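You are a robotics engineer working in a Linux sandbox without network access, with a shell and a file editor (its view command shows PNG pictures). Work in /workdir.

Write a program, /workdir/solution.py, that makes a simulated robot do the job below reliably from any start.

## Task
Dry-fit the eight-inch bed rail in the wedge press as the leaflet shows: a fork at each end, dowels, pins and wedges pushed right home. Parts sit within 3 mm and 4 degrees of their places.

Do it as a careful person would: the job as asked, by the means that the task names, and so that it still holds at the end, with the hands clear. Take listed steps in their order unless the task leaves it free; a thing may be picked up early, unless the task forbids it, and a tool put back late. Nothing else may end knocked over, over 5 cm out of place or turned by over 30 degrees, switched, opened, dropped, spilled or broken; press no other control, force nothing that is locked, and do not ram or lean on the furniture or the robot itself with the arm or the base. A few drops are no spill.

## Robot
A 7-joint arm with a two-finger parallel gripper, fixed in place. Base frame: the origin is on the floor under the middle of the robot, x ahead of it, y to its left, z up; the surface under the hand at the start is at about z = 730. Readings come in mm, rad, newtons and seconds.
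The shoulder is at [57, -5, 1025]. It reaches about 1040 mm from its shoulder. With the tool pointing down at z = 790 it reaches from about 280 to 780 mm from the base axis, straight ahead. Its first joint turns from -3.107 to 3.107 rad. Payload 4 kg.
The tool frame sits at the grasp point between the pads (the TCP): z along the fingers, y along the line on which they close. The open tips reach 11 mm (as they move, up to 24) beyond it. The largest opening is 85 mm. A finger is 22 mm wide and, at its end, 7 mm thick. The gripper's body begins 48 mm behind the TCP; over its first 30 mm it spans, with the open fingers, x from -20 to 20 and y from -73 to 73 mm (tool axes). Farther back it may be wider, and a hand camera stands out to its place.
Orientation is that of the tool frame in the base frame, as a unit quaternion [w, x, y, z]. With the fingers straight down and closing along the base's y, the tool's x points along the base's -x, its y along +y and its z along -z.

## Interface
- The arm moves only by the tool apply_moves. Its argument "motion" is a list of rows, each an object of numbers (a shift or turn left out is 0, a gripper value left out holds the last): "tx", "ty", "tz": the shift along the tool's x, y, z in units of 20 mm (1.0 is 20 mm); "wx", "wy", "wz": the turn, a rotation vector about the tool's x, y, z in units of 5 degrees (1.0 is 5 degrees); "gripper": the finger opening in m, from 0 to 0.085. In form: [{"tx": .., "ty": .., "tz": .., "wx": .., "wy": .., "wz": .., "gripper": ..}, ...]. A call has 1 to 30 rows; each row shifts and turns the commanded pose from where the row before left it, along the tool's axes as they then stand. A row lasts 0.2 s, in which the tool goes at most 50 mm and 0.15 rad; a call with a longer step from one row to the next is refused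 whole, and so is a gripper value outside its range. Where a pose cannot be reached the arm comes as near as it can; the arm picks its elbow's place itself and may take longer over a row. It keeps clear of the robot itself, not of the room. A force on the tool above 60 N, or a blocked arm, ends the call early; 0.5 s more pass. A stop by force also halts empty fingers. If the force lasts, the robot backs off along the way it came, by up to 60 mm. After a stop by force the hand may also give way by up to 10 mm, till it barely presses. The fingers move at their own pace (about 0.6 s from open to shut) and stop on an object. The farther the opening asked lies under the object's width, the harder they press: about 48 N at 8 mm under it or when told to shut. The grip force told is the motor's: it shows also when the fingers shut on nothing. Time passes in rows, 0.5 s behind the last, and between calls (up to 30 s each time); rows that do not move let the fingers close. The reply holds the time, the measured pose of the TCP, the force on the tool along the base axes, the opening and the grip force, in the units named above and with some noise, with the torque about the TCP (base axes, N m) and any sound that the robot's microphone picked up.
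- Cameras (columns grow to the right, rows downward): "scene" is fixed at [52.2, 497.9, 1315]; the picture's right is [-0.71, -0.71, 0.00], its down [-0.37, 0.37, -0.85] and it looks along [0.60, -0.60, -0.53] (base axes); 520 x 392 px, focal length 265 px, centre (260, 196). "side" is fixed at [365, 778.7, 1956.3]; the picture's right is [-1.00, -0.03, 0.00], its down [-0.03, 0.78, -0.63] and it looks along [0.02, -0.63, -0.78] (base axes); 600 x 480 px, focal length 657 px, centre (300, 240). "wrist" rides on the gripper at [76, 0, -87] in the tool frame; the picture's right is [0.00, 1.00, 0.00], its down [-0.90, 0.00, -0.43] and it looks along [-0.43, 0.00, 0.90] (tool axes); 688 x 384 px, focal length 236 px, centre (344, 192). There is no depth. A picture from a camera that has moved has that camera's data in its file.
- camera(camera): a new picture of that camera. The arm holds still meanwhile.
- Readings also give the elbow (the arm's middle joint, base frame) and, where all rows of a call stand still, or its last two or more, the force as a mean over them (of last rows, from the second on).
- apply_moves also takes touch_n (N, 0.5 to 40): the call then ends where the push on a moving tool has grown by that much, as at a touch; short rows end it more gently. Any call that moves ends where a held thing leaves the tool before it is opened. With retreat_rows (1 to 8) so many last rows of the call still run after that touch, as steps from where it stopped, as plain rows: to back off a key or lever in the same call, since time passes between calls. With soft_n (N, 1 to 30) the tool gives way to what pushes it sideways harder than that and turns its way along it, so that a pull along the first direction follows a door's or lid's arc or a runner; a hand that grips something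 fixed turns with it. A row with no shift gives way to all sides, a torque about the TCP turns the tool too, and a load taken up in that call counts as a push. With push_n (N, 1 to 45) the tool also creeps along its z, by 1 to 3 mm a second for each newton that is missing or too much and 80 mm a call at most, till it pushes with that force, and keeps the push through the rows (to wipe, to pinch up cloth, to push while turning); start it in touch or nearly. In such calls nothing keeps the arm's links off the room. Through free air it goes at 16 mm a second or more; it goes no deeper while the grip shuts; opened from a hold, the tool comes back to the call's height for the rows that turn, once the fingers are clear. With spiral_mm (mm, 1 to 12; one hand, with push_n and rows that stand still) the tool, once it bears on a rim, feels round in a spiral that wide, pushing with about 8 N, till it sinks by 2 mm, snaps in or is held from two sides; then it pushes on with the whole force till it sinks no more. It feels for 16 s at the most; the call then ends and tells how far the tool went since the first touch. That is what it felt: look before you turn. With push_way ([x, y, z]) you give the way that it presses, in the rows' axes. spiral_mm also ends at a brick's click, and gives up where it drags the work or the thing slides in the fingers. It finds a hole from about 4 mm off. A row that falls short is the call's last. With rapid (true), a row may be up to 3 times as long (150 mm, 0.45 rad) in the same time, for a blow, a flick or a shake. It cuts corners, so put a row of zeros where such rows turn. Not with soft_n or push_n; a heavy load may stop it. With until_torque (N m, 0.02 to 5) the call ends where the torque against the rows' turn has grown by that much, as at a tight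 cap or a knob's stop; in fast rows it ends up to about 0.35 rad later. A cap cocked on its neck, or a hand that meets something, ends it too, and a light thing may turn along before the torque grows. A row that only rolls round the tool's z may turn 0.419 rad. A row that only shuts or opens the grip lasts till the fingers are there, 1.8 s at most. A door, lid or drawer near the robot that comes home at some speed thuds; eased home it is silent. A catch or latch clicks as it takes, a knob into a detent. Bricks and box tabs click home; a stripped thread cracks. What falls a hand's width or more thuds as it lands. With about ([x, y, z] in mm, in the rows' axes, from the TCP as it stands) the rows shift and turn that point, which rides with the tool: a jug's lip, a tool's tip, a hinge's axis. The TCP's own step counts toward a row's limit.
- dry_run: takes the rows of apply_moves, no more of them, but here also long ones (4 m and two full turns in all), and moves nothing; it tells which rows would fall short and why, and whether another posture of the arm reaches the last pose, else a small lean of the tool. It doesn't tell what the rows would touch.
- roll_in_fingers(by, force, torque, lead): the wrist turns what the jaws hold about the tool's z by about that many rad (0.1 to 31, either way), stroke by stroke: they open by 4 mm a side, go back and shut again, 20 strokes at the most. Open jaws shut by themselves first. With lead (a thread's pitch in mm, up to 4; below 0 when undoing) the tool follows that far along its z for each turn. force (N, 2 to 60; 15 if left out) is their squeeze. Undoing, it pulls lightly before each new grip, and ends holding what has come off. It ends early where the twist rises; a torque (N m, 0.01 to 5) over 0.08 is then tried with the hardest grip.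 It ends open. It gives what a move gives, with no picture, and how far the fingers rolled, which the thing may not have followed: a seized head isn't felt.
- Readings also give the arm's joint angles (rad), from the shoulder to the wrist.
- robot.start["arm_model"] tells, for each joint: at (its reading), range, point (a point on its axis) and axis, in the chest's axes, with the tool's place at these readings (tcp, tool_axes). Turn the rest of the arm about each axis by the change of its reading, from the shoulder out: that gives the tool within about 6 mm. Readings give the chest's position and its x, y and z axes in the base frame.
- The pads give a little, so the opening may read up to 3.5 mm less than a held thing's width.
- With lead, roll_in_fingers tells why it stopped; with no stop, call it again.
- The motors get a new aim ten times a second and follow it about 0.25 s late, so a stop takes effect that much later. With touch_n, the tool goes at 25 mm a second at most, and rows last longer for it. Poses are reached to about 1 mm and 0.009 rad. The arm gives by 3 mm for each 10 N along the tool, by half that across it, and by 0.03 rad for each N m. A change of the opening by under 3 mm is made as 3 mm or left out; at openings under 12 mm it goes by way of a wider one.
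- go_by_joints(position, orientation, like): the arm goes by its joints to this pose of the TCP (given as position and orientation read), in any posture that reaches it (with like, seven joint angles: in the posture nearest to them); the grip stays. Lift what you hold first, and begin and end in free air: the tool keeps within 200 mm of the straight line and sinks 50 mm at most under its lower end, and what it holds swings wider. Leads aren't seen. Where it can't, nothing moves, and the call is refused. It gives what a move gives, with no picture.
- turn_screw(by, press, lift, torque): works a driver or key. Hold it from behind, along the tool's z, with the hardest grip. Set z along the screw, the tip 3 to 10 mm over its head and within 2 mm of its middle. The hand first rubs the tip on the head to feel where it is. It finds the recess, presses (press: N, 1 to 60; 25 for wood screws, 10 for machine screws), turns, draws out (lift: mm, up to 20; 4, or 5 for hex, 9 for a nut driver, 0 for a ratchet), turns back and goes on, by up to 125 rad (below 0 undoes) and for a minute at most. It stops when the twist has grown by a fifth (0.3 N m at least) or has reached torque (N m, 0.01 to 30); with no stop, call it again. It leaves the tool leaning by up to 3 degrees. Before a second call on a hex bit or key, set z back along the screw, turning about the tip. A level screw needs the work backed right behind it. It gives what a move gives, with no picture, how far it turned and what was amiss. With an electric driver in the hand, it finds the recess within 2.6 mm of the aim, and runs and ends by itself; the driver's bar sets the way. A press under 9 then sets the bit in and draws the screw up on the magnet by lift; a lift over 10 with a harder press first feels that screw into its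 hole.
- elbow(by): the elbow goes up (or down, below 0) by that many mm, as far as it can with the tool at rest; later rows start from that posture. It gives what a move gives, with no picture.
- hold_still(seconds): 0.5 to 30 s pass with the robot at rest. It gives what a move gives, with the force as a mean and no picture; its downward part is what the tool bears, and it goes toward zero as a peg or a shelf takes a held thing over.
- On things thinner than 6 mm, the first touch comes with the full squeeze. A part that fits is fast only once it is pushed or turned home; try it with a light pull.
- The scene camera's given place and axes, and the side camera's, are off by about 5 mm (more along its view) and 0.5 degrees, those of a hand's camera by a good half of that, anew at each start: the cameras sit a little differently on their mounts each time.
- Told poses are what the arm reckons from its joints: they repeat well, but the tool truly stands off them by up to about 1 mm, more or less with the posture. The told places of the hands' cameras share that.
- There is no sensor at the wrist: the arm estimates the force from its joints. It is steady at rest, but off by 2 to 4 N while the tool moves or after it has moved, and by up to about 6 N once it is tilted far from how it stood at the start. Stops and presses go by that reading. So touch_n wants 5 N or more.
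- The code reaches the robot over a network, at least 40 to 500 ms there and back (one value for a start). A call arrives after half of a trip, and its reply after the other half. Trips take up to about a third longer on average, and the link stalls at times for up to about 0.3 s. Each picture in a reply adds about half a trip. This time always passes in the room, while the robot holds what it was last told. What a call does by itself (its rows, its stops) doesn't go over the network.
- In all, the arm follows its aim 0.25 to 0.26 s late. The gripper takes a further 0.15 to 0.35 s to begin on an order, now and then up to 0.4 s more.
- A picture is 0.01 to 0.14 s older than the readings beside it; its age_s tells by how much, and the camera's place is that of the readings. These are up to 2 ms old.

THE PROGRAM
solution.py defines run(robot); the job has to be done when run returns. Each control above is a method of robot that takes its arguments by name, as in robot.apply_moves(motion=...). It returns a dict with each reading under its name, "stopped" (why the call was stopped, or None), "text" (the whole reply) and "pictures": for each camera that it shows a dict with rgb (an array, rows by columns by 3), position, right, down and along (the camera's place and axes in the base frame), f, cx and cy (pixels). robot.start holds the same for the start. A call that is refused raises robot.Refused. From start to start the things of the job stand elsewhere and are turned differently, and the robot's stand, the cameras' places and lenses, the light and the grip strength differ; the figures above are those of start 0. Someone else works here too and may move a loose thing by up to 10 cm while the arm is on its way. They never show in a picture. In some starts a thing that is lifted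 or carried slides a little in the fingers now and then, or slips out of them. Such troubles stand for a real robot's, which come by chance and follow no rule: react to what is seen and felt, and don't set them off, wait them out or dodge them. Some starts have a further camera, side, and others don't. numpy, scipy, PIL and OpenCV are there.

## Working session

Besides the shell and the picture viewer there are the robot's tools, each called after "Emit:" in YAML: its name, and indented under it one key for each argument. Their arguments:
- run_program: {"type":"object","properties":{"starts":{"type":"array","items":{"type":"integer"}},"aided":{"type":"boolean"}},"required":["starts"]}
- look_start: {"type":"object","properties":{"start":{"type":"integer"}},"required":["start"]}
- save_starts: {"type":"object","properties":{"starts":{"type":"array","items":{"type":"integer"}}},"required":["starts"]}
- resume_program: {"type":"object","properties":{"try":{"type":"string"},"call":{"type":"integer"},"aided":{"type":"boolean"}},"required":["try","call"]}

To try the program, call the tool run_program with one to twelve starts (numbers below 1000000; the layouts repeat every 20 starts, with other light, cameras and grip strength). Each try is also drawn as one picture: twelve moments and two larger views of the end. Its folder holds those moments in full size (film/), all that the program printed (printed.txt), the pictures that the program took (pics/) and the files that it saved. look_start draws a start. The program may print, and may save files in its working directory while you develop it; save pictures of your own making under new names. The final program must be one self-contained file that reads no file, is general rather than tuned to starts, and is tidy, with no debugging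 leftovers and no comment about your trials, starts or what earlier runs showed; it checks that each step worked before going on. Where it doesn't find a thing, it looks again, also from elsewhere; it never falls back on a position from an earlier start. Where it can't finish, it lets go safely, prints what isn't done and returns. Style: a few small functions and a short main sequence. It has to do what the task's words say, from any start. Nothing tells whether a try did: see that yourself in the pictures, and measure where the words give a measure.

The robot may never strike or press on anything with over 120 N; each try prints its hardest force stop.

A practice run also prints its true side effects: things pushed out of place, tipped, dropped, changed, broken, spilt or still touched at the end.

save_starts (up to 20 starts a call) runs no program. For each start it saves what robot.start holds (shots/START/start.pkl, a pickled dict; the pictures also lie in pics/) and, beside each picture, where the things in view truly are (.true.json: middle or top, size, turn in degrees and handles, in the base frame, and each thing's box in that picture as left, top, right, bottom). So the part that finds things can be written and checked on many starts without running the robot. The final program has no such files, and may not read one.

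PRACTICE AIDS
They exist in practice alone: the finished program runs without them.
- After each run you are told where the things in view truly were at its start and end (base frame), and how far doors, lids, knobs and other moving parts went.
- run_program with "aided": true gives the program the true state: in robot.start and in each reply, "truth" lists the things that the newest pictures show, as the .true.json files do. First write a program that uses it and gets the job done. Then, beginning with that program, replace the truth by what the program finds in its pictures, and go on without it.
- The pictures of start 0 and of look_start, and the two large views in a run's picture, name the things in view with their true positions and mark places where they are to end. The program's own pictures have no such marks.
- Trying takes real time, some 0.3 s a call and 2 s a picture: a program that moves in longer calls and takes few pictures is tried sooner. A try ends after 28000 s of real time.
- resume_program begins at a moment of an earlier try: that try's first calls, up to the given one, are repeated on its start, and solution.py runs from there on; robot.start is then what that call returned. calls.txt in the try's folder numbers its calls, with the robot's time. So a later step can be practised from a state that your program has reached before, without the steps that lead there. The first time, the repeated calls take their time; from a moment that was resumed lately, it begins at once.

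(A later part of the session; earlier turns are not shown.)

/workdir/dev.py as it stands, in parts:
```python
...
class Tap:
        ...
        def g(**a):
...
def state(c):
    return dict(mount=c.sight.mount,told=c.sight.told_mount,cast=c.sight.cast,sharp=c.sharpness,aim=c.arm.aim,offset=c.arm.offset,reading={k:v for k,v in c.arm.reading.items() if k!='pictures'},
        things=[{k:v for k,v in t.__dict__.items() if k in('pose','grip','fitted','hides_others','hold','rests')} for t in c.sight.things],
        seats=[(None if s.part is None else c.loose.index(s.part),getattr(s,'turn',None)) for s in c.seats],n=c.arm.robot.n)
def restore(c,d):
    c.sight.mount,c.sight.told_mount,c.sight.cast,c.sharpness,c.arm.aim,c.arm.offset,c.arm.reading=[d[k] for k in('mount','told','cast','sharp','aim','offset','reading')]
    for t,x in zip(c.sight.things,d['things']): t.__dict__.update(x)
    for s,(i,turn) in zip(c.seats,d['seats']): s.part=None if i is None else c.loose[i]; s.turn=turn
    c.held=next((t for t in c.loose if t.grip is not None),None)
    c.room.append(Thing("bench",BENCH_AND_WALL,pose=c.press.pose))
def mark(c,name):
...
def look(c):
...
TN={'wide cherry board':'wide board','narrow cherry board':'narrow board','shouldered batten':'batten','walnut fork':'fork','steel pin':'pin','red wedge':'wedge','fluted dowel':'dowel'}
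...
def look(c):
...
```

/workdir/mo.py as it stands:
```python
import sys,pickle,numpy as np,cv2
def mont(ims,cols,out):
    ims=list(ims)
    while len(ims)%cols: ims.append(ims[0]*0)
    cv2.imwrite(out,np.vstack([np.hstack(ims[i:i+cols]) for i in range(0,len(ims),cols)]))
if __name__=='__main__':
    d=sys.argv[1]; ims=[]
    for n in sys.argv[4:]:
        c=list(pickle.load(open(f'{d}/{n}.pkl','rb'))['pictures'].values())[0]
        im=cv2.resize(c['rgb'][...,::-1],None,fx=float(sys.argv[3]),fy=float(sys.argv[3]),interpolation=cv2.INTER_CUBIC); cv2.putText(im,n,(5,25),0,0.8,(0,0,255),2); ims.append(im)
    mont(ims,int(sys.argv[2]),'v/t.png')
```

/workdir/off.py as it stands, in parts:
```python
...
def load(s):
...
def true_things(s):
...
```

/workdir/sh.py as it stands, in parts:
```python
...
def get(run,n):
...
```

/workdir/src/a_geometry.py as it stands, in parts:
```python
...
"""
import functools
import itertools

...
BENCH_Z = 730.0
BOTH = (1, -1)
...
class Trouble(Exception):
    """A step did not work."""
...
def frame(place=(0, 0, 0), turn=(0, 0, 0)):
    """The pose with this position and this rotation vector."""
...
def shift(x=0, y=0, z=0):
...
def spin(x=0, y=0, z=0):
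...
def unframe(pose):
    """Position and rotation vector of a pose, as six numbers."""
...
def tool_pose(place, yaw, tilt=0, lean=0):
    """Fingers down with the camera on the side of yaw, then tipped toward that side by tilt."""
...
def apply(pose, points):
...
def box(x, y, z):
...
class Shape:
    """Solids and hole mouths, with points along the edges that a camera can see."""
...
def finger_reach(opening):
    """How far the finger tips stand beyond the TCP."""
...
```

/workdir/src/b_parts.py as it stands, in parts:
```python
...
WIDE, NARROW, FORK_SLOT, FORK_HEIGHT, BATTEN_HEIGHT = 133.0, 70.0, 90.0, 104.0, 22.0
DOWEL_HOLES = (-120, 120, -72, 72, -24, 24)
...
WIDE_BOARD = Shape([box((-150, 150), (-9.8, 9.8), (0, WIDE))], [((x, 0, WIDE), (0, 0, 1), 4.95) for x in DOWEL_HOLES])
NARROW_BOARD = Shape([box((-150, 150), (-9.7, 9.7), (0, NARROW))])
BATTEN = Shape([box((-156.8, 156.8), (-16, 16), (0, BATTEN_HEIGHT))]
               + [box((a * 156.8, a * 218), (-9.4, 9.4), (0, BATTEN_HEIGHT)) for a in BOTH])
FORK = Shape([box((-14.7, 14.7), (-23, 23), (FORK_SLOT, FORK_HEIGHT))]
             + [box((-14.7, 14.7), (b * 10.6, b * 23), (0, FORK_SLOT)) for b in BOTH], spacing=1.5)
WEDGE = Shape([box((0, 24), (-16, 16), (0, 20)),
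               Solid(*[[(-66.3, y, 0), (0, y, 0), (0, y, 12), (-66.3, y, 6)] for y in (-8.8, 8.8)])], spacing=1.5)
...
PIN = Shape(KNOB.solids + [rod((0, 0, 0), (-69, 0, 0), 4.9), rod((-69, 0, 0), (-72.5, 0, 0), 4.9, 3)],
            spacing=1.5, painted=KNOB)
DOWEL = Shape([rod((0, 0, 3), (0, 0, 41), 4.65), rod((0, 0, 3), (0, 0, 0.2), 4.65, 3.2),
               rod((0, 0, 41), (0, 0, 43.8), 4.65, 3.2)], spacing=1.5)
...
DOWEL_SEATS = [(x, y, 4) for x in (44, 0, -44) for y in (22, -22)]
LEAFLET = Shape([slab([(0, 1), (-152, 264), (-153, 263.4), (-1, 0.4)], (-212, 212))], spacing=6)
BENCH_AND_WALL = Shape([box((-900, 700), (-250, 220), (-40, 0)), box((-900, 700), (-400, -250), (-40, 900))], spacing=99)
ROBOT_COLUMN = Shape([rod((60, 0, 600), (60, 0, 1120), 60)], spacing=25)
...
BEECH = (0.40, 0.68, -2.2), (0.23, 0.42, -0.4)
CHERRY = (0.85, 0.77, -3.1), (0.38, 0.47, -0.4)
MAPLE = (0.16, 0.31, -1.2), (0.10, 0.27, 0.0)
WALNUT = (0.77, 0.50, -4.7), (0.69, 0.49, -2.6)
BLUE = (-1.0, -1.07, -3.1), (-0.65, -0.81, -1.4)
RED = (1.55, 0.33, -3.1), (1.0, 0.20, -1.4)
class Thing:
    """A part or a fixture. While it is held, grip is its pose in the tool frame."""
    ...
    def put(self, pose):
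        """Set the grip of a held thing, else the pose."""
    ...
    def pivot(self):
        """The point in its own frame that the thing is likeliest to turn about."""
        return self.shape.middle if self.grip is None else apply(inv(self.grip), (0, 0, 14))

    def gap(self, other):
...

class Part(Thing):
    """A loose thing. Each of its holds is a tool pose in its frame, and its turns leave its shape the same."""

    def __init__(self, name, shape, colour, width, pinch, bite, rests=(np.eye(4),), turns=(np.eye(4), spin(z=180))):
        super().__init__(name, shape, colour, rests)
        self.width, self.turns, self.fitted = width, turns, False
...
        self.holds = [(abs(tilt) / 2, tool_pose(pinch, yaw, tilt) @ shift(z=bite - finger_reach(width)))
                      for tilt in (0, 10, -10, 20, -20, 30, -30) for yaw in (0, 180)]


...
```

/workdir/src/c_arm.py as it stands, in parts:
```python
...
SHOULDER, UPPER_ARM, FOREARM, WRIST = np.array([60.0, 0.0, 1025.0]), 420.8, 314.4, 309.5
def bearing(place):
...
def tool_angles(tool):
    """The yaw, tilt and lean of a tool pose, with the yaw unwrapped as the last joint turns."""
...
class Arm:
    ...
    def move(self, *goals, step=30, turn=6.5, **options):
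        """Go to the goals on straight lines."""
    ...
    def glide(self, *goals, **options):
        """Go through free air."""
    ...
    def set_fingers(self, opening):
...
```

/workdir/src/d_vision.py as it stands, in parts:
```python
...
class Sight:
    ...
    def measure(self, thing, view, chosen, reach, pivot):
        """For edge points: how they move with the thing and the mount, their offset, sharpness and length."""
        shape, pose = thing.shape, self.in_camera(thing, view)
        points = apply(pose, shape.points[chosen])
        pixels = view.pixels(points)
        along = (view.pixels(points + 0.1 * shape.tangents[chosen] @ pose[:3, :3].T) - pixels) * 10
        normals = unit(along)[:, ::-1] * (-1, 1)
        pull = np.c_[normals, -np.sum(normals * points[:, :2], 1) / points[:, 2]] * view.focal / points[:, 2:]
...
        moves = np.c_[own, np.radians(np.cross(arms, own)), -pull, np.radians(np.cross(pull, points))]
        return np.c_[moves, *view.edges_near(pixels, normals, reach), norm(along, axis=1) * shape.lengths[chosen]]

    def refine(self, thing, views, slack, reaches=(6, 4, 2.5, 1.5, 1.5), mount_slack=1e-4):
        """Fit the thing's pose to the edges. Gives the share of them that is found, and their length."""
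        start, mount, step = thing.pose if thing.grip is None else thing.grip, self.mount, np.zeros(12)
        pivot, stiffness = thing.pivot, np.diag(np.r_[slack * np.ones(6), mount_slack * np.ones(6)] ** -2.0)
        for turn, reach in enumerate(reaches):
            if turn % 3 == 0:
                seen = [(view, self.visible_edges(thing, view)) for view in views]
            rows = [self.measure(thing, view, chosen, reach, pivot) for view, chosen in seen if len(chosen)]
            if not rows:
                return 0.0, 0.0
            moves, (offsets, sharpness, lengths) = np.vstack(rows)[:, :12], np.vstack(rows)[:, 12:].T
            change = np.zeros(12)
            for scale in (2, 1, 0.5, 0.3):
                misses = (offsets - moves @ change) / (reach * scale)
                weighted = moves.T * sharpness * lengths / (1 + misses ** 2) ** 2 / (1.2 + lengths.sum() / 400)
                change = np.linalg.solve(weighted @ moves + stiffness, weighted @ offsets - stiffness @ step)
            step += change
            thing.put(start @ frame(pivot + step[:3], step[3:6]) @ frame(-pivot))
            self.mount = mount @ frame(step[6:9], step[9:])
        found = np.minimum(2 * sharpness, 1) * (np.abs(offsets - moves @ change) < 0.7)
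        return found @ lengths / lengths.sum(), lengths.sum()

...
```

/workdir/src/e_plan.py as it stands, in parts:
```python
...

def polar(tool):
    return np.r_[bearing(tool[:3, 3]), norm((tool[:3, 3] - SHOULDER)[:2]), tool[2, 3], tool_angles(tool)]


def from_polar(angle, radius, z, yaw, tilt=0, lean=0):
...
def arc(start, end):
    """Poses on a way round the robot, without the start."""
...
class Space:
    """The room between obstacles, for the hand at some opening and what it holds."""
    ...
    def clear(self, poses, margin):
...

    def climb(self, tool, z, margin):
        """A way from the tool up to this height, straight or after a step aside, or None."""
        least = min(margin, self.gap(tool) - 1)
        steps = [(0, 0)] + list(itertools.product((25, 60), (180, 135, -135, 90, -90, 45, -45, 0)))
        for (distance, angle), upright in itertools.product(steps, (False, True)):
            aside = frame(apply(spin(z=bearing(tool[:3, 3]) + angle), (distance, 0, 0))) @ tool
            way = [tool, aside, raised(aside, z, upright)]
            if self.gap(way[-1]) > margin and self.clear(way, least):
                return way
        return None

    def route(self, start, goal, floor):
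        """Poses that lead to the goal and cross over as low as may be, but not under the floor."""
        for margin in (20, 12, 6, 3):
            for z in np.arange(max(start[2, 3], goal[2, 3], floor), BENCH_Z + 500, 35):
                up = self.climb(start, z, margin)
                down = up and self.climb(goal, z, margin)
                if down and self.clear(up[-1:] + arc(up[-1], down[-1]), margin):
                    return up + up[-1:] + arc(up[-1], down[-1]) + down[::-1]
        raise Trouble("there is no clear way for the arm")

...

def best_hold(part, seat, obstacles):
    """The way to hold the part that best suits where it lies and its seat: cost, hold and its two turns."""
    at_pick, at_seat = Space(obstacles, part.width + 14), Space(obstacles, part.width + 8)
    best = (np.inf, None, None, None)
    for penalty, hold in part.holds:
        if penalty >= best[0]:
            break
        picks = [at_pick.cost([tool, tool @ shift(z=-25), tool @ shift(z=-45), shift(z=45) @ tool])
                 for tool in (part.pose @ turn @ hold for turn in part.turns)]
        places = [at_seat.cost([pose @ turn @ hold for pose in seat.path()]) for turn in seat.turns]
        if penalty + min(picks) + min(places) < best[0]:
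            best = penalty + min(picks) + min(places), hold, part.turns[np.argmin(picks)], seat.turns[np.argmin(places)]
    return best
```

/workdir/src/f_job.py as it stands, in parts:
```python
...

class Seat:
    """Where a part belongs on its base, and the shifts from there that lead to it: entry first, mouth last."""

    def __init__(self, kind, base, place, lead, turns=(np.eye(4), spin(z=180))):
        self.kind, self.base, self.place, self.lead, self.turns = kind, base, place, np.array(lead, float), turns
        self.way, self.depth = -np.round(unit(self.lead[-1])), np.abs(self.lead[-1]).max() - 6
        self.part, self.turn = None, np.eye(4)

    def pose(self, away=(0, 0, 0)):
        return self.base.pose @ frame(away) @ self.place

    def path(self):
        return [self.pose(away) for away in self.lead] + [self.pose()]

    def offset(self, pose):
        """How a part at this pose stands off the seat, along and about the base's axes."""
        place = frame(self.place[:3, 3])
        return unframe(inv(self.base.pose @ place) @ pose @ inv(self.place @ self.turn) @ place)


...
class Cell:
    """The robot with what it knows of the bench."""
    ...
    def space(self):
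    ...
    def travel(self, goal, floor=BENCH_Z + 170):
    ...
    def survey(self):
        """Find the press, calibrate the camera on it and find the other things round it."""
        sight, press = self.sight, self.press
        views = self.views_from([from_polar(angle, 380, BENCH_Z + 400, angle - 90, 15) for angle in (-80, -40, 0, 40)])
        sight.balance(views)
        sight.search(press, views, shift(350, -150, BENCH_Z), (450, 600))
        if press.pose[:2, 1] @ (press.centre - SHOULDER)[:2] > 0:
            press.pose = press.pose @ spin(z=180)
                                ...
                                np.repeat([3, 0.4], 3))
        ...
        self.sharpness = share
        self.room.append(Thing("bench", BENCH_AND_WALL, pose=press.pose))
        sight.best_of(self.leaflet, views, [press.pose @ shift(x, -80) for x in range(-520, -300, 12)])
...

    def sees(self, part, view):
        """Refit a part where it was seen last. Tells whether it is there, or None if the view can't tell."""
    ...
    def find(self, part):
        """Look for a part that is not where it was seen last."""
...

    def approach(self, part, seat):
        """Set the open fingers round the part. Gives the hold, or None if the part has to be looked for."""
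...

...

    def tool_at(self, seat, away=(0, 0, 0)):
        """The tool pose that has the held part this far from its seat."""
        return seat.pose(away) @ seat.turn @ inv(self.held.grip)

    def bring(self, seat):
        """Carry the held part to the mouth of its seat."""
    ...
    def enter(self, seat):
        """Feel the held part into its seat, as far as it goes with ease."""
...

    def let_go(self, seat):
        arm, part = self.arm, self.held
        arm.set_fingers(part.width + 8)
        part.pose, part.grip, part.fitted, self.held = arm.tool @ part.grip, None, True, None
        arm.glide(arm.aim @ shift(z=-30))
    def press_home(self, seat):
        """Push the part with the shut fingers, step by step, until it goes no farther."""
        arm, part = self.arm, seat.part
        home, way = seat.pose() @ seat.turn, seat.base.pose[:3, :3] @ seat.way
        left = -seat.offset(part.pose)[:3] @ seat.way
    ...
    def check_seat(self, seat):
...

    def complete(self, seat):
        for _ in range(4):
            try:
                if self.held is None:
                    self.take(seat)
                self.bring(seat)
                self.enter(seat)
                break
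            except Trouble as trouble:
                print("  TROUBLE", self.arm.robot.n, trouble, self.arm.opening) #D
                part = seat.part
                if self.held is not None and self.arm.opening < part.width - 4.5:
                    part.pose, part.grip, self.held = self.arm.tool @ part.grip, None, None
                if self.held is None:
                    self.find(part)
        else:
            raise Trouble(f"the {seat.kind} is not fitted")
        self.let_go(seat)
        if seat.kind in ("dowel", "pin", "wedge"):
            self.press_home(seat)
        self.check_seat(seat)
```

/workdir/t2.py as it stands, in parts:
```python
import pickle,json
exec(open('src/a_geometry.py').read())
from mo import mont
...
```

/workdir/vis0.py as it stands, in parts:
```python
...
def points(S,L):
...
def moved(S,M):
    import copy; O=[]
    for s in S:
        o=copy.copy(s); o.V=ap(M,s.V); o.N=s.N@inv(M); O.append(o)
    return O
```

View /workdir/v/t.png

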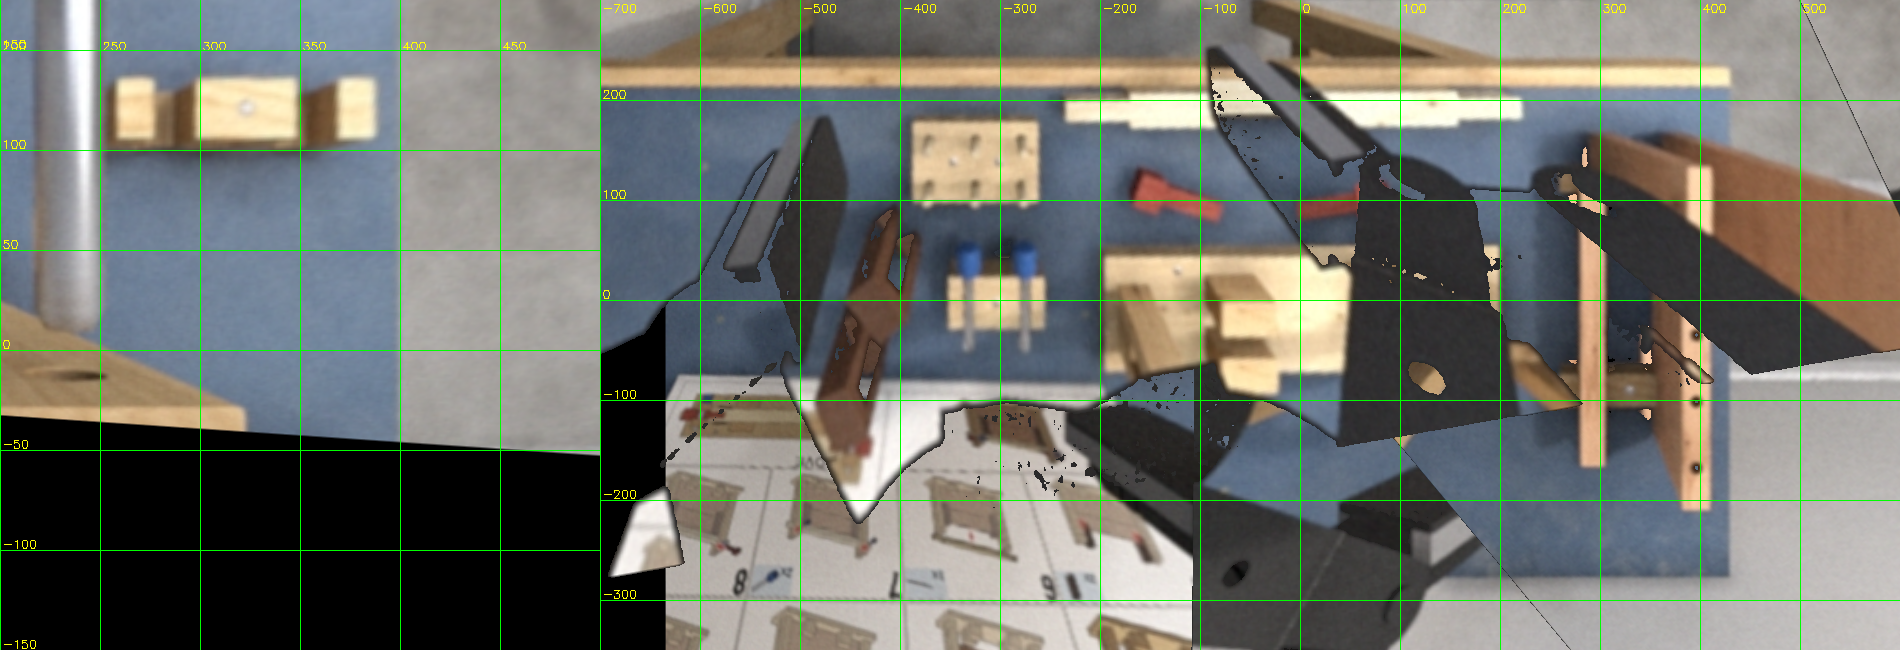

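```bash
cd /workdir; python - <<'E'
p='src/a_geometry.py'; s=open(p).read()
s=s.replace("import functools\n","import collections\nimport functools\n")
open(p,'w').write(s)
p='src/b_parts.py'; s=open(p).read()
s=s.replace('''BENCH_AND_WALL = Shape([box((-900, 700), (-250, 220), (-40, 0)), box((-900, 700), (-400, -250), (-40, 900))], spacing=99)''',
'''BENCH_AND_WALL = Shape([box((-900, 700), (-275, 235), (-40, 0)), box((-900, 700), (-400, -280), (-40, 900))], spacing=999)
RACK = Shape([box((259, 391), (y - 15, y + 15), (0, 38)) for y in (-78, 122)], spacing=6)''')
s=s.replace('''        """The point in its own frame that the thing is likeliest to turn about."""
        return self.shape.middle if self.grip is None else apply(inv(self.grip), (0, 0, 14))''','''        """The frame that small moves of the thing are told in: at its middle, or between the pads."""
        return frame(self.shape.middle) if self.grip is None else inv(self.grip) @ shift(z=14)''')
s=s[:s.index("class Part(Thing)")]+'''Hold = collections.namedtuple("Hold", "penalty tool width opening")


def holds(pinch, width, bite, yaw=0):
    """Holds that close on this point of a part, with the finger tips going bite beyond it. The best come first."""
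    return sorted((Hold(abs(tilt) / 2 + (14 - play),
                        tool_pose(pinch, yaw + side, tilt) @ shift(z=bite - finger_reach(width)), width, width + play)
                   for tilt in range(-30, 31, 10) for side in (0, 180) for play in (14, 7)),
                  key=lambda hold: hold.penalty)


class Part(Thing):
    """A loose thing. Its turns leave its shape the same, and its spare holds serve only to move it."""

    def __init__(self, name, shape, colour, holds, spare_holds=(), rests=(np.eye(4),), turns=(np.eye(4), spin(z=180))):
        super().__init__(name, shape, colour, rests)
        self.holds, self.spare_holds, self.turns = holds, list(spare_holds), turns
        self.hold, self.fitted = None, False
        self.back = {"wedge": (25.3, 0, 11), "pin": (23.5, 0, 0)}.get(name, (0, 0, shape.corners[:, 2].max()))


def make_parts():
    """The loose things by their kind."""
    rolls = [spin(x=angle) for angle in (0, 15, -15)]
    spins = [spin(z=angle) for angle in range(0, 360, 30)]
    return {
        "wide board": [Part("wide board", WIDE_BOARD, CHERRY, holds((0, 0, WIDE - 17), 20, 17), (), [shift(z=4)])],
        "narrow board": [Part("narrow board", NARROW_BOARD, CHERRY, holds((0, 0, NARROW - 17), 20, 17), (), [shift(z=4)])],
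        "batten": [Part("batten", BATTEN, MAPLE, holds((0, 0, 15), 32, 9))],
        "fork": [Part("fork", FORK, WALNUT, holds((0, 0, 90), 46, 13), holds((0, 0, 94), 30, 10, 90)) for _ in BOTH],
        "wedge": [Part("wedge", WEDGE, RED, holds((15, 0, 13), 32, 7), holds((12, 0, 16), 24, 2.5, 90), turns=[np.eye(4)])
                  for _ in BOTH],
        "pin": [Part("pin", PIN, BLUE, holds((14, 0, 0), 22, 10), (), [shift(z=25)], rolls) for _ in BOTH],
        "dowel": [Part("dowel", DOWEL, BEECH, holds((0, 0, 36), 10, 7), (), [shift(z=4)], spins) for _ in DOWEL_HOLES]}
'''
open(p,'w').write(s)
p='src/d_vision.py'; s=open(p).read()
s=s.replace("own, arms = pull @ pose[:3, :3], shape.points[chosen] - pivot","own, arms = pull @ (pose @ pivot)[:3, :3], apply(inv(pivot), shape.points[chosen])")
s=s.replace("thing.put(start @ frame(pivot + step[:3], step[3:6]) @ frame(-pivot))","thing.put(start @ pivot @ frame(step[:3], step[3:6]) @ inv(pivot))")
open(p,'w').write(s)
p='src/e_plan.py'; s=open(p).read()
s=s.replace("def climb(self, tool, z, margin):","def climb(self, tool, z, margin, upright=False):")
s=s.replace("for (distance, angle), upright in itertools.product(steps, (False, True)):","for distance, angle in steps:")
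s=s.replace('''        for margin in (20, 12, 6, 3):
            for z in np.arange(max(start[2, 3], goal[2, 3], floor), BENCH_Z + 500, 35):
                up = self.climb(start, z, margin)
                down = up and self.climb(goal, z, margin)
                if down and self.clear(up[-1:] + arc(up[-1], down[-1]), margin):
                    return up + up[-1:] + arc(up[-1], down[-1]) + down[::-1]
''','''        heights = np.arange(max(start[2, 3], goal[2, 3], floor), BENCH_Z + 500, 35)
        for margin, z, upright in itertools.product(MARGINS, heights, (False, True)):
            up = self.climb(start, z, margin, upright)
            down = up and self.climb(goal, z, margin, upright)
            if down and self.clear(up[-1:] + arc(up[-1], down[-1]), margin):
                return up + up[-1:] + arc(up[-1], down[-1]) + down[::-1]
''')
s=s.replace("def polar(tool):","MARGINS = (20, 12, 6, 3)\n\n\ndef polar(tool):")
s=s[:s.index("def best_hold")]+'''Plan = collections.namedtuple("Plan", "cost part pose hold")


def best_hold(part, choices, seat, obstacles):
    """The plan that best suits where the part lies and its seat, or None.

    The plan's pose is the part's, turned so that the hold sets it into the seat as it is."""
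    best = Plan(np.inf, part, None, None)
    for hold in choices:
        if hold.penalty >= best.cost:
            break
        at_pick, at_seat = Space(obstacles, hold.opening), Space(obstacles, hold.width + 8)
        picks = [at_pick.cost([tool, tool @ shift(z=-22), tool @ shift(z=-45), shift(z=45) @ tool])
                 for tool in (part.pose @ turn @ hold.tool for turn in part.turns)]
        if hold.penalty + min(picks) < best.cost:
            places = [at_seat.cost([pose @ turn @ hold.tool for pose in seat.path()]) for turn in seat.turns]
            cost, turn = hold.penalty + min(picks) + min(places), seat.turns[np.argmin(places)]
            if cost < best.cost:
                best = Plan(cost, part, part.pose @ part.turns[np.argmin(picks)] @ inv(turn),
                            hold._replace(tool=turn @ hold.tool))
    return best if best.hold else None
'''
open(p,'w').write(s)
p='src/f_job.py'; s=open(p).read()
s=s.replace("self.part, self.turn = None, np.eye(4)","self.part = None").replace("inv(self.place @ self.turn)","inv(self.place)")
s=s.replace(" @ seat.turn @ inv(self.held.grip)"," @ inv(self.held.grip)").replace("seat.pose() @ seat.turn","seat.pose()")
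s=s.replace('''self.room.append(Thing("bench", BENCH_AND_WALL, pose=press.pose))''','''self.room += [Thing("bench", BENCH_AND_WALL, pose=press.pose), Thing("rack", RACK, pose=press.pose)]''')
a=s.index("    def approach(self"); b=s.index("    def tool_at(self")
s=s[:a]+'''    def plan(self, seat):
        """Choose a part for the seat and a hold for it, or None."""
        parts = [part for part in self.parts[seat.kind] if not part.fitted]
        plans = (best_hold(part, part.holds, seat, self.obstacles(part)) for part in parts)
        if len(parts) > 2:
            return next(filter(None, plans), None)
        return min(filter(None, plans), key=lambda plan: plan.cost, default=None)

    def plan_parking(self, part, seat):
        """An open spot on the bench from where the part can be taken to its seat, and a plan to get it there."""
        obstacles, here = self.obstacles(part), apply(inv(self.press.pose), part.centre)
        for x, y in sorted(itertools.product(range(-500, 400, 30), range(-160, 180, 30)), key=lambda xy: norm(xy - here[:2])):
            for yaw in (0, 90, 180, -90):
                place = frame((x, y, 0), (0, 0, yaw)) @ shift(-part.shape.middle[0])
                spot = Seat(part.name, self.press, place, [(0, 0, 40), (0, 0, 8)], part.turns)
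                parked = copy.copy(part)
                parked.pose = spot.pose()
                if all(parked.gap(thing) > 25 for thing in obstacles if thing.name != "bench"):
                    plan = best_hold(part, part.spare_holds + part.holds, spot, obstacles)
                    if plan and best_hold(parked, part.holds[:2], seat, obstacles):
                        return spot, plan
        raise Trouble(f"the {part.name} can't be gripped")

    def take(self, plan):
        """Pick up a part."""
        arm, (_, part, part.pose, hold) = self.arm, plan
        print("  hold", part.name, round(plan.cost, 1), tool_angles(part.pose @ hold.tool), hold.opening) #D
        arm.set_fingers(hold.opening)
        near = part.pose @ hold.tool @ shift(z=-45)
        ways = (self.space().climb(near, max(near[2, 3] + 50, BENCH_Z + 170), margin) for margin in MARGINS)
        self.travel(next(filter(None, ways), [near])[-1])
        if not self.sees(part, self.look()):
            raise Lost(part)
        self.travel(part.pose @ hold.tool @ shift(z=-45), 0)
        if not self.sees(part, self.look()):
            raise Lost(part)
        if arm.move(part.pose @ hold.tool @ shift(z=-25), part.pose @ hold.tool, touch_n=10):
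            arm.set_fingers(0)
        print("  shut", arm.opening, arm.reading["gripper_force"], arm.force) #D
        if not -4.5 < arm.opening - hold.width < 2:
            arm.set_fingers(hold.opening)
            arm.glide(arm.aim @ shift(z=-45))
            raise Lost(part)
        off = unframe(inv(self.look().tool) @ part.pose @ hold.tool)
        part.grip, part.hold, self.held = frame(off[:3] * (1, 0, 1), off[3:] * (0, 1, 0)) @ inv(hold.tool), hold, part
        arm.glide(shift(z=20) @ arm.aim, step=10)
        arm.glide(shift(z=25) @ arm.aim)
        self.check_grip()

    def check_grip(self):
        """See how the part sits in the fingers."""
        part, before = self.held, self.held.grip
        if self.arm.opening < part.hold.width - 4.5:
            raise Trouble(f"the {part.name} has slipped out")
        view, pivot = self.look(), part.pivot
        free, _ = self.sight.refine(part, [view], np.array([2, 0.4, 3, 0.01, 3, 0.1]), (10, 8, 6, 4, 2.5, 1.5, 1.5))
        slid, part.grip = part.grip, before
        share, length = self.sight.refine(part, [view], np.array([0.2, 0.3, 0.2, 0.01, 0.05, 0.1]), (2.5, 1.5, 1.5))
        print("   grip", self.arm.robot.n, part.name, round(share, 2), round(length), unframe(inv(before @ pivot) @ part.grip @ pivot), 'free', round(free, 2), unframe(inv(before @ pivot) @ slid @ pivot), self.arm.opening) #D
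        if free > share + 0.12:
            print("  SLID") #D
            part.grip = slid
        return view

    def park(self, part, seat):
        """Move a part that is hemmed in to an open spot."""
        spot, plan = self.plan_parking(part, seat)
        print("  PARK", part.name, spot.place[:2, 3]) #D
        self.take(plan)
        self.bring(spot)
        self.arm.move(self.tool_at(spot, (0, 0, -1)), step=2, touch_n=6)
        self.let_go()
        part.pose = spot.pose()

'''+s[b:]
s=s.replace('''    def let_go(self, seat):
        arm, part = self.arm, self.held
        arm.set_fingers(part.width + 8)
        part.pose, part.grip, part.fitted, self.held = arm.tool @ part.grip, None, True, None''','''    def let_go(self):
        arm, part = self.arm, self.held
        arm.set_fingers(part.hold.width + 8)
        part.pose, part.grip, self.held = arm.tool @ part.grip, None, None''')
s=s[:s.index("    def complete(self")]+'''    def complete(self, seat):
        for _ in range(6):
            try:
                if self.held is None:
                    plan = self.plan(seat)
                    if plan is None:
                        self.park(next(part for part in self.parts[seat.kind] if not part.fitted), seat)
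                        continue
                    self.take(plan)
                seat.part = self.held
                self.bring(seat)
                self.enter(seat)
                break
            except Lost as lost:
                print("  TROUBLE lost", self.arm.robot.n, lost.args[0].name) #D
                self.find(lost.args[0])
            except Trouble as trouble:
                print("  TROUBLE", self.arm.robot.n, trouble, self.arm.opening) #D
                part = self.held
                if part is not None and self.arm.opening < part.hold.width - 4.5:
                    part.pose, part.grip, self.held = self.arm.tool @ part.grip, None, None
                    self.find(part)
        else:
            raise Trouble(f"the {seat.kind} is not fitted")
        self.let_go()
        seat.part.fitted = True
        if seat.kind in ("dowel", "pin", "wedge"):
            self.press_home(seat)
        self.check_seat(seat)
'''
s=s.replace("class Seat:",'class Lost(Trouble):\n    """A part is not where it was seen last."""\n\n\nclass Seat:')
open(p,'w').write(s)
p='src/a_geometry.py'; s=open(p).read()
s=s.replace("import functools\n","import copy\nimport functools\n"); open(p,'w').write(s)
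p='dev.py'; s=open(p).read()
s=s.replace('''c.room.append(Thing("bench",BENCH_AND_WALL,pose=c.press.pose))''','''c.room+=[Thing("bench",BENCH_AND_WALL,pose=c.press.pose),Thing("rack",RACK,pose=c.press.pose)]
    for t in c.loose:
        if isinstance(t.hold,list): t.hold=Hold(*t.hold)''').replace("things=[{k:v for k,v in t.__dict__.items() if k in('pose','grip','fitted','hides_others','hold','rests')}","things=[{k:(list(v) if k=='hold' and v else v) for k,v in t.__dict__.items() if k in('pose','grip','fitted','hides_others','hold')}")
open(p,'w').write(s)
E
cat > o12.py <<'E'
from sh import *
from off import true_things
import sys
rng=np.random.default_rng(0)
for s in map(int,sys.argv[1:]):
    c=Cell(Tap(R)); th=true_things(s); P=c.press.pose=th[0].pose; c.block.pose=th[1].pose; c.cradle.pose=th[2].pose; c.leaflet.pose=P@shift(-410,-80)
    c.room+=[Thing("bench",BENCH_AND_WALL,pose=P),Thing("rack",RACK,pose=P)]
    for t in th[3:]:
        k=TN[t.name]
        if k!='dowel': next(p for p in c.parts[k] if p.pose is None).pose=t.pose
    for d,pl in zip(c.parts['dowel'],DOWEL_SEATS): d.pose=c.block.pose@frame(pl)
    aim=from_polar(-60,450,1080,-150); out=[]; t0=time.time()
    def go(plan,seat):
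        global aim
        part,hold=plan.part,plan.hold; part.pose=plan.pose; g=part.pose@hold.tool; msg=f'{part.name[:3]}{plan.cost:.0f}'
        try:
            Space(c.obstacles(),hold.opening).route(aim,g@shift(z=-45),900); part.grip=inv(hold.tool)
            msg+='>' ; Space(c.obstacles(part),hold.width,part).route(shift(z=45)@g,seat.path()[0]@hold.tool,900); msg=msg[:-1]
        except Trouble: msg+='!ROUTE'
        aim=seat.pose()@hold.tool@shift(z=-35); part.grip=None; part.pose=seat.pose(); out.append(msg)
    for seat in c.seats:
        plan=c.plan(seat)
        if plan is None:
            part=next(p for p in c.parts[seat.kind] if not p.fitted)
            try: spot,plan=c.plan_parking(part,seat)
            except Trouble: out.append('FAIL'); part.fitted=True; part.pose=seat.pose(); continue
            out.append(f'PARK{spot.place[:2,3].round()}'); go(plan,spot); plan=c.plan(seat)
        go(plan,seat); plan.part.fitted=True
    print(s,' '.join(out),round(time.time()-t0),flush=True)
E
(python o12.py 0 1 2 3 4 5 6 7 8 9 > a.txt 2>&1 & python o12.py 10 11 12 13 14 15 16 17 18 19 > b.txt 2>&1; wait); cat a.txt b.txt
```

```text
Still running in the background as job /tmp/bash_jobs.1000/1437c981f5b0 (pid 3413).
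```

```bash
cd /workdir; cat a.txt b.txt; ls /tmp/bash_jobs.1000/1437c981f5b0; ps aux | grep o12 | head
```

```text
0 wid1 dow23 dow23 dow7 dow6 dow6 dow6 nar1 for1 for1 bat20 pin17 pin17 wed15 wed33 22
1 wid1 dow23 dow23 dow7 dow6 dow6 dow6 nar38 for1 for1 bat12 pin17 pin17 FAIL FAIL 424
2 wid1 dow22 dow23 dow6 dow7 dow6 dow6 nar1 for1 for1 bat3 pin16 pin16 wed15 wed19 19
3 wid1 dow23 dow23 dow7 dow6 dow6 dow6 nar1 for6 for6 bat3 pin16 pin17 wed15 PARK[-149.  110.] wed2 wed17 19
4 wid1 dow23 dow23 dow7 dow6 dow6 dow6 nar1 for21 for1 bat3 pin17 pin17 wed32 PARK[-71. 110.] wed3 wed15 20
5 wid1 dow23 dow23 dow6 dow7 dow6 dow6 nar1 for1 for1 bat3 pin17 pin16 wed15 wed20 19
6 wid1 dow23 dow24 dow6 dow7 dow6 dow7 nar1 for1 for1 bat12 pin17 pin17 wed15 wed15 19
7 wid1 dow23 dow23 dow7 dow6 dow6 dow6 nar1 for15 for1 bat20 pin17 pin17 wed15 PARK[-161.  110.] wed3 wed30 20
8 wid1 dow23 dow23 dow7 dow6 dow6 dow6 nar1 for1 for16 bat2 pin16 pin17 wed16 FAIL 96
9 wid1 dow23 dow23 dow7 dow6 dow6 dow7 nar1 for1 for1 bat3 pin16 pin17 PARK[ 91. 110.] wed39 wed15 PARK[-131.  110.] wed3 wed30 30
10 wid1 dow23 dow23 dow7 dow6 dow6 dow6 nar1 for1 for1 bat11 pin17 pin17 wed15 wed16 20
11 wid1 dow23 dow24 dow7 dow6 dow6 dow6 nar2 for19 for1 bat20 pin17 pin17 wed15 wed15 22
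12 wid1 dow22 dow23 dow6 dow7 dow6 dow6 nar2 for24 for1 bat3 pin16 pin16 wed28 PARK[-89. 110.] wed13 wed15 23
13 wid1 dow23 dow23 dow7 dow6 dow6 dow6 nar1 for1 for1 bat12 pin17 pin17 PARK[-71. 110.] wed19 wed15 PARK[-149.  110.] wed36 wed17 26
14 wid1 dow23 dow23 dow7 dow6 dow6 dow6 nar1 for1 for1 bat27 pin17 pin17 wed33 PARK[121. 110.] wed3 wed23 21
15 wid1 dow23 dow23 dow7 dow6 dow6 dow6 nar1 for6 for1 bat27 pin17 pin17 wed19 PARK[-11. 110.] wed23 wed15 24
16 wid1 dow23 dow23 dow7 dow6 dow6 dow6 nar1 for1 for1 bat12 pin17 pin17 wed15 wed40 20
17 wid1 dow23 dow23 dow7 dow6 dow6 dow6 nar1 for11 for16 bat2 pin16 pin17 wed27 FAIL 217
18 wid1 dow23 dow23 dow7 dow6 dow6 dow6 nar8 for15 for1 bat3 pin16 pin17 wed31 wed41 19
19 wid1 dow22 dow23 dow6 dow7 dow6 dow6 nar1 for1 for1 bat12 pin16 pin16 wed16 PARK[-161.  110.] wed36 wed30 20
pid
rc
stderr
stdout
waiter
agent     3550  0.0  0.0   4320  2636 ?        S    14:17   0:00 grep o12
```

```bash
cd /workdir; python - <<'E'
p='src/b_parts.py'; s=open(p).read()
a=s.index("def holds(pinch"); b=s.index("class Part(Thing)")
s=s[:a]+'''CROSSWISE = (90, -90, 72, -72, 108, -108)


def holds(pinch, width, bite, yaws=(0, 180)):
    """Holds that close on this point of a part, with the finger tips going bite beyond it. The best come first."""
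    return sorted((Hold(abs(tilt) / 2 + (14 - play) + (yaw % 90 > 0) * 6,
                        tool_pose(pinch, yaw, tilt) @ shift(z=bite - finger_reach(width)), width, width + play)
                   for tilt in range(-30, 31, 10) for yaw in yaws for play in (14, 7) if play > 7 or yaw % 90 == 0),
                  key=lambda hold: hold.penalty)


'''+s[b:]
s=s.replace("holds((0, 0, 94), 30, 10, 90)","holds((0, 0, 94), 30, 10, CROSSWISE[:2])").replace("holds((12, 0, 16), 24, 2.5, 90)","holds((12, 0, 16), 24, 2.5, CROSSWISE)")
open(p,'w').write(s)
p='src/f_job.py'; s=open(p).read()
a=s.index("    def plan_parking"); b=s.index("    def take(self")
s=s[:a]+'''    def open_spots(self, part, seat):
        """Seats on the open bench from where the part is easily taken to this seat, the nearest first."""
        obstacles, parked = self.obstacles(part), copy.copy(part)
        here = apply(inv(self.press.pose), part.centre)[:2]
        for place in sorted(itertools.product(range(-520, 400, 40), range(-170, 180, 40)), key=lambda xy: norm(xy - here)):
            for yaw in range(0, 360, 45):
                spot = Seat(part.name, self.press, frame((*place, 0), (0, 0, yaw)) @ shift(-part.shape.middle[0]),
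                            [(0, 0, 40), (0, 0, 8)], part.turns)
                parked.pose = spot.pose()
                if (all(parked.gap(thing) > 28 for thing in obstacles if thing.name != "bench")
                        and min(Space(obstacles, 85).gap(parked.pose @ hold.tool @ shift(z=-20))
                                for hold in part.holds[:2]) > 15):
                    yield spot

    def plan_parking(self, part, seat):
        for spot in itertools.islice(self.open_spots(part, seat), 8):
            plan = best_hold(part, part.spare_holds, spot, self.obstacles(part))
            if plan:
                return spot, plan
        raise Trouble(f"the {part.name} can't be gripped")

'''+s[b:]
s=s.replace("open_spots(self, part, seat)","open_spots(self, part)").replace("self.open_spots(part, seat)","self.open_spots(part)").replace("is easily taken to this seat, the nearest","is easily gripped, the nearest").replace("plan_parking(self, part, seat)","plan_parking(self, part)").replace("self.plan_parking(part, seat)","self.plan_parking(part)").replace("def park(self, part, seat)","def park(self, part)").replace("if not part.fitted), seat)\n                        continue","if not part.fitted))\n                        continue")
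s=s.replace('''        if arm.move(part.pose @ hold.tool @ shift(z=-25), part.pose @ hold.tool, touch_n=10):
            arm.set_fingers(0)''','''        arm.move(part.pose @ hold.tool @ shift(z=-25), part.pose @ hold.tool, touch_n=10)
        if norm((arm.tool - part.pose @ hold.tool)[:3, 3]) < 3.5:
            arm.set_fingers(0)''')
s=s.replace('''        self.let_go()
        part.pose = spot.pose()
''','''        self.let_go()
        self.find(part)
''')
open(p,'w').write(s)
E
sed -i 's/c.plan_parking(part,seat)/c.plan_parking(part)/' o12.py
(timeout 500 python o12.py 1 3 4 7 8 9 > a.txt 2>&1 & timeout 500 python o12.py 12 13 14 15 17 19 > b.txt 2>&1; wait); cat a.txt b.txt | sed 's/wid1.*pin17//'
```

```text
1  PARK[101. 150.] wed9 wed15 PARK[-19. 110.] wed9 wed15 24
3  wed15 PARK[-200.  171.] wed1 wed15 20
4  wed32 PARK[-19. 150.] wed2 wed15 23
7  wed15 PARK[-99. 150.] wed2 wed15 23
Traceback (most recent call last):
  File "/workdir/o12.py", line 28, in <module>
    go(plan,seat); plan.part.fitted=True
    ~~^^^^^^^^^^^
  File "/workdir/o12.py", line 15, in go
    part,hold=plan.part,plan.hold; part.pose=plan.pose; g=part.pose@hold.tool; msg=f'{part.name[:3]}{plan.cost:.0f}'
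              ^^^^^^^^^
AttributeError: 'NoneType' object has no attribute 'part'
12 wid1 dow22 dow23 dow6 dow7 dow6 dow6 nar2 for24 for1 bat3 pin16 pin16 wed28 PARK[-59. 150.] wed9 wed15 22
13  PARK[-59. 150.] wed18 wed16 PARK[-139.  150.] wed21 wed16 24
14  wed33 PARK[181. 150.] wed3 wed15 22
15  wed19 PARK[-101.  150.] wed11 wed15 23
Traceback (most recent call last):
  File "/workdir/o12.py", line 28, in <module>
    go(plan,seat); plan.part.fitted=True
    ~~^^^^^^^^^^^
  File "/workdir/o12.py", line 15, in go
    part,hold=plan.part,plan.hold; part.pose=plan.pose; g=part.pose@hold.tool; msg=f'{part.name[:3]}{plan.cost:.0f}'
              ^^^^^^^^^
AttributeError: 'NoneType' object has no attribute 'part'
```

```bash
cd /workdir; cat > o14.py <<'E'
from sh import *
from off import true_things
for s in (8,17,3):
    c=Cell(Tap(R)); th=true_things(s); P=c.press.pose=th[0].pose; c.leaflet.pose=P@shift(-410,-80); c.parts['wide board'][0].pose=c.seats[0].pose()
    seat=c.seats[14]; w=c.parts['wedge'][0]; sp=Space(c.obstacles(),40)
    for h in w.holds:
        if h.opening==46:
            ps=[p@h.tool for p in seat.path()]
            print(s,tool_angles(ps[0]).round(),round(bearing(ps[0][:3,3])),[round(sp.gap(p),1) for p in ps],[round(norm(p[:3,3]-WRIST*p[:3,2]-SHOULDER)) for p in ps])
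E
python o14.py | sed 's/np.float64//g'; python -c "
import pickle;d=pickle.load(open('/workdir/shots/0/start.pkl','rb'))['arm_model'];print([j['range'] for j in d['joints']] if 'joints' in d else d)"
```

```text
8 [-90.   0.  -0.] -39 [-30.0, 30.0, (3.7)] [728, 708, 670]
8 [90.  0. -0.] -39 [-30.0, 30.0, (3.7)] [728, 708, 670]
8 [-90. -10.  -0.] -39 [-30.0, -30.0, (2.7)] [759, 738, 696]
8 [ 90. -10.  -0.] -39 [30.0, 30.0, (-0.9)] [695, 676, 643]
8 [-90.  10.  -0.] -39 [30.0, 30.0, (-0.9)] [695, 676, 643]
8 [90. 10. -0.] -39 [-30.0, -30.0, (2.7)] [759, 738, 696]
8 [-90. -20.  -0.] -39 [-30.0, -30.0, (2.3)] [788, 767, 721]
8 [ 90. -20.  -0.] -39 [30.0, 30.0, (-3.3)] [662, 644, 615]
8 [-90.  20.  -0.] -39 [30.0, 30.0, (-3.3)] [662, 644, 615]
8 [90. 20. -0.] -39 [-30.0, -30.0, (2.3)] [788, 767, 721]
8 [-90. -30.  -0.] -40 [-30.0, -30.0, -30.0] [814, 794, 745]
8 [ 90. -30.  -0.] -38 [30.0, (16.5), (-6.0)] [629, 613, 589]
8 [-90.  30.  -0.] -38 [30.0, (24.6), (-6.0)] [629, 613, 589]
8 [90. 30. -0.] -40 [-30.0, -30.0, -30.0] [814, 794, 745]
17 [-135.    0.   -0.] -83 [-30.0, -30.0, -30.0] [800, 781, 742]
17 [45. -0. -0.] -83 [-30.0, -30.0, -30.0] [800, 781, 742]
17 [-135.  -10.   -0.] -83 [-30.0, -30.0, -30.0] [831, 811, 769]
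17 [ 45. -10.  -0.] -83 [-30.0, -30.0, (-0.9)] [767, 749, 714]
17 [-135.   10.   -0.] -83 [-30.0, -30.0, (-0.9)] [767, 749, 714]
17 [45. 10. -0.] -83 [-30.0, -30.0, -30.0] [831, 811, 769]
17 [-135.  -20.   -0.] -84 [-30.0, -30.0, -30.0] [860, 841, 795]
17 [ 45. -20.  -0.] -83 [-30.0, 30.0, (-3.3)] [734, 717, 687]
17 [-135.   20.   -0.] -83 [-30.0, 30.0, (-3.3)] [734, 717, 687]
17 [45. 20. -0.] -84 [-30.0, -30.0, -30.0] [860, 841, 795]
17 [-135.  -30.   -0.] -84 [-30.0, -30.0, -30.0] [887, 867, 819]
17 [ 45. -30.  -0.] -83 [30.0, (16.5), (-6.0)] [702, 686, 660]
17 [-135.   30.   -0.] -83 [30.0, (24.6), (-6.0)] [702, 686, 660]
17 [45. 30. -0.] -84 [-30.0, -30.0, -30.0] [887, 867, 819]
3 [-135.    0.   -0.] -79 [30.0, 30.0, (3.7)] [710, 691, 659]
3 [45. -0. -0.] -79 [30.0, 30.0, (3.7)] [710, 691, 659]
3 [-135.  -10.   -0.] -79 [-30.0, 30.0, (2.7)] [737, 718, 681]
3 [ 45. -10.  -0.] -79 [30.0, 30.0, (-0.9)] [681, 664, 636]
3 [-135.   10.   -0.] -79 [30.0, 30.0, (-0.9)] [681, 664, 636]
3 [45. 10. -0.] -79 [-30.0, 30.0, (2.7)] [737, 718, 681]
3 [-135.  -20.   -0.] -79 [-30.0, -30.0, (2.3)] [763, 743, 702]
3 [ 45. -20.  -0.] -79 [30.0, 30.0, (-3.3)] [652, 636, 614]
3 [-135.   20.   -0.] -79 [30.0, 30.0, (-3.3)] [652, 636, 614]
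3 [45. 20. -0.] -79 [-30.0, -30.0, (2.3)] [763, 743, 702]
3 [-135.  -30.   -0.] -80 [-30.0, -30.0, -30.0] [787, 767, 722]
3 [ 45. -30.  -0.] -78 [30.0, (16.5), (-6.0)] [624, 609, 592]
3 [-135.   30.   -0.] -78 [30.0, (24.6), (-6.0)] [624, 609, 592]
3 [45. 30. -0.] -80 [-30.0, -30.0, -30.0] [787, 767, 722]
{'at': [-0.57788, 0.31416, 0.37891, 1.18333, -0.11502, 1.6626, -2.2136], 'range': [[-3.05433, 3.05433], [-2.19911, 2.19911], [-3.05433, 3.05433], [0.03491, 2.53073], [-3.05433, 3.05433], [-2.04204, 2.04204], [-3.05433, 3.05433]], 'point': [[60.0, 0.0, -128.4], [57.1, -4.5, 0.0], [108.0, -45.4, 200.1], [167.6, -77.1, 399.4], [296.9, -239.6, 418.2], [360.2, -324.0, 428.1], [360.5, -324.2, 260.7]], 'axis': [[0.0, 0.0, 1.0], [0.5463, 0.8376, 0.0], [-0.2588, 0.1688, -0.9511], [0.8022, 0.586, -0.1143], [-0.5959, 0.7976, -0.0936], [0.8011, 0.5985, -0.0001], [-0.0011, 0.0017, 1.0]], 'slides': [False, False, False, False, False, False, False], 'tcp': [360.7, -324.4, 118.6], 'tool_axes': [[-1.0, 0.0012, -0.0011], [0.0012, 1.0, -0.0017], [0.0011, -0.0017, -1.0]]}
```

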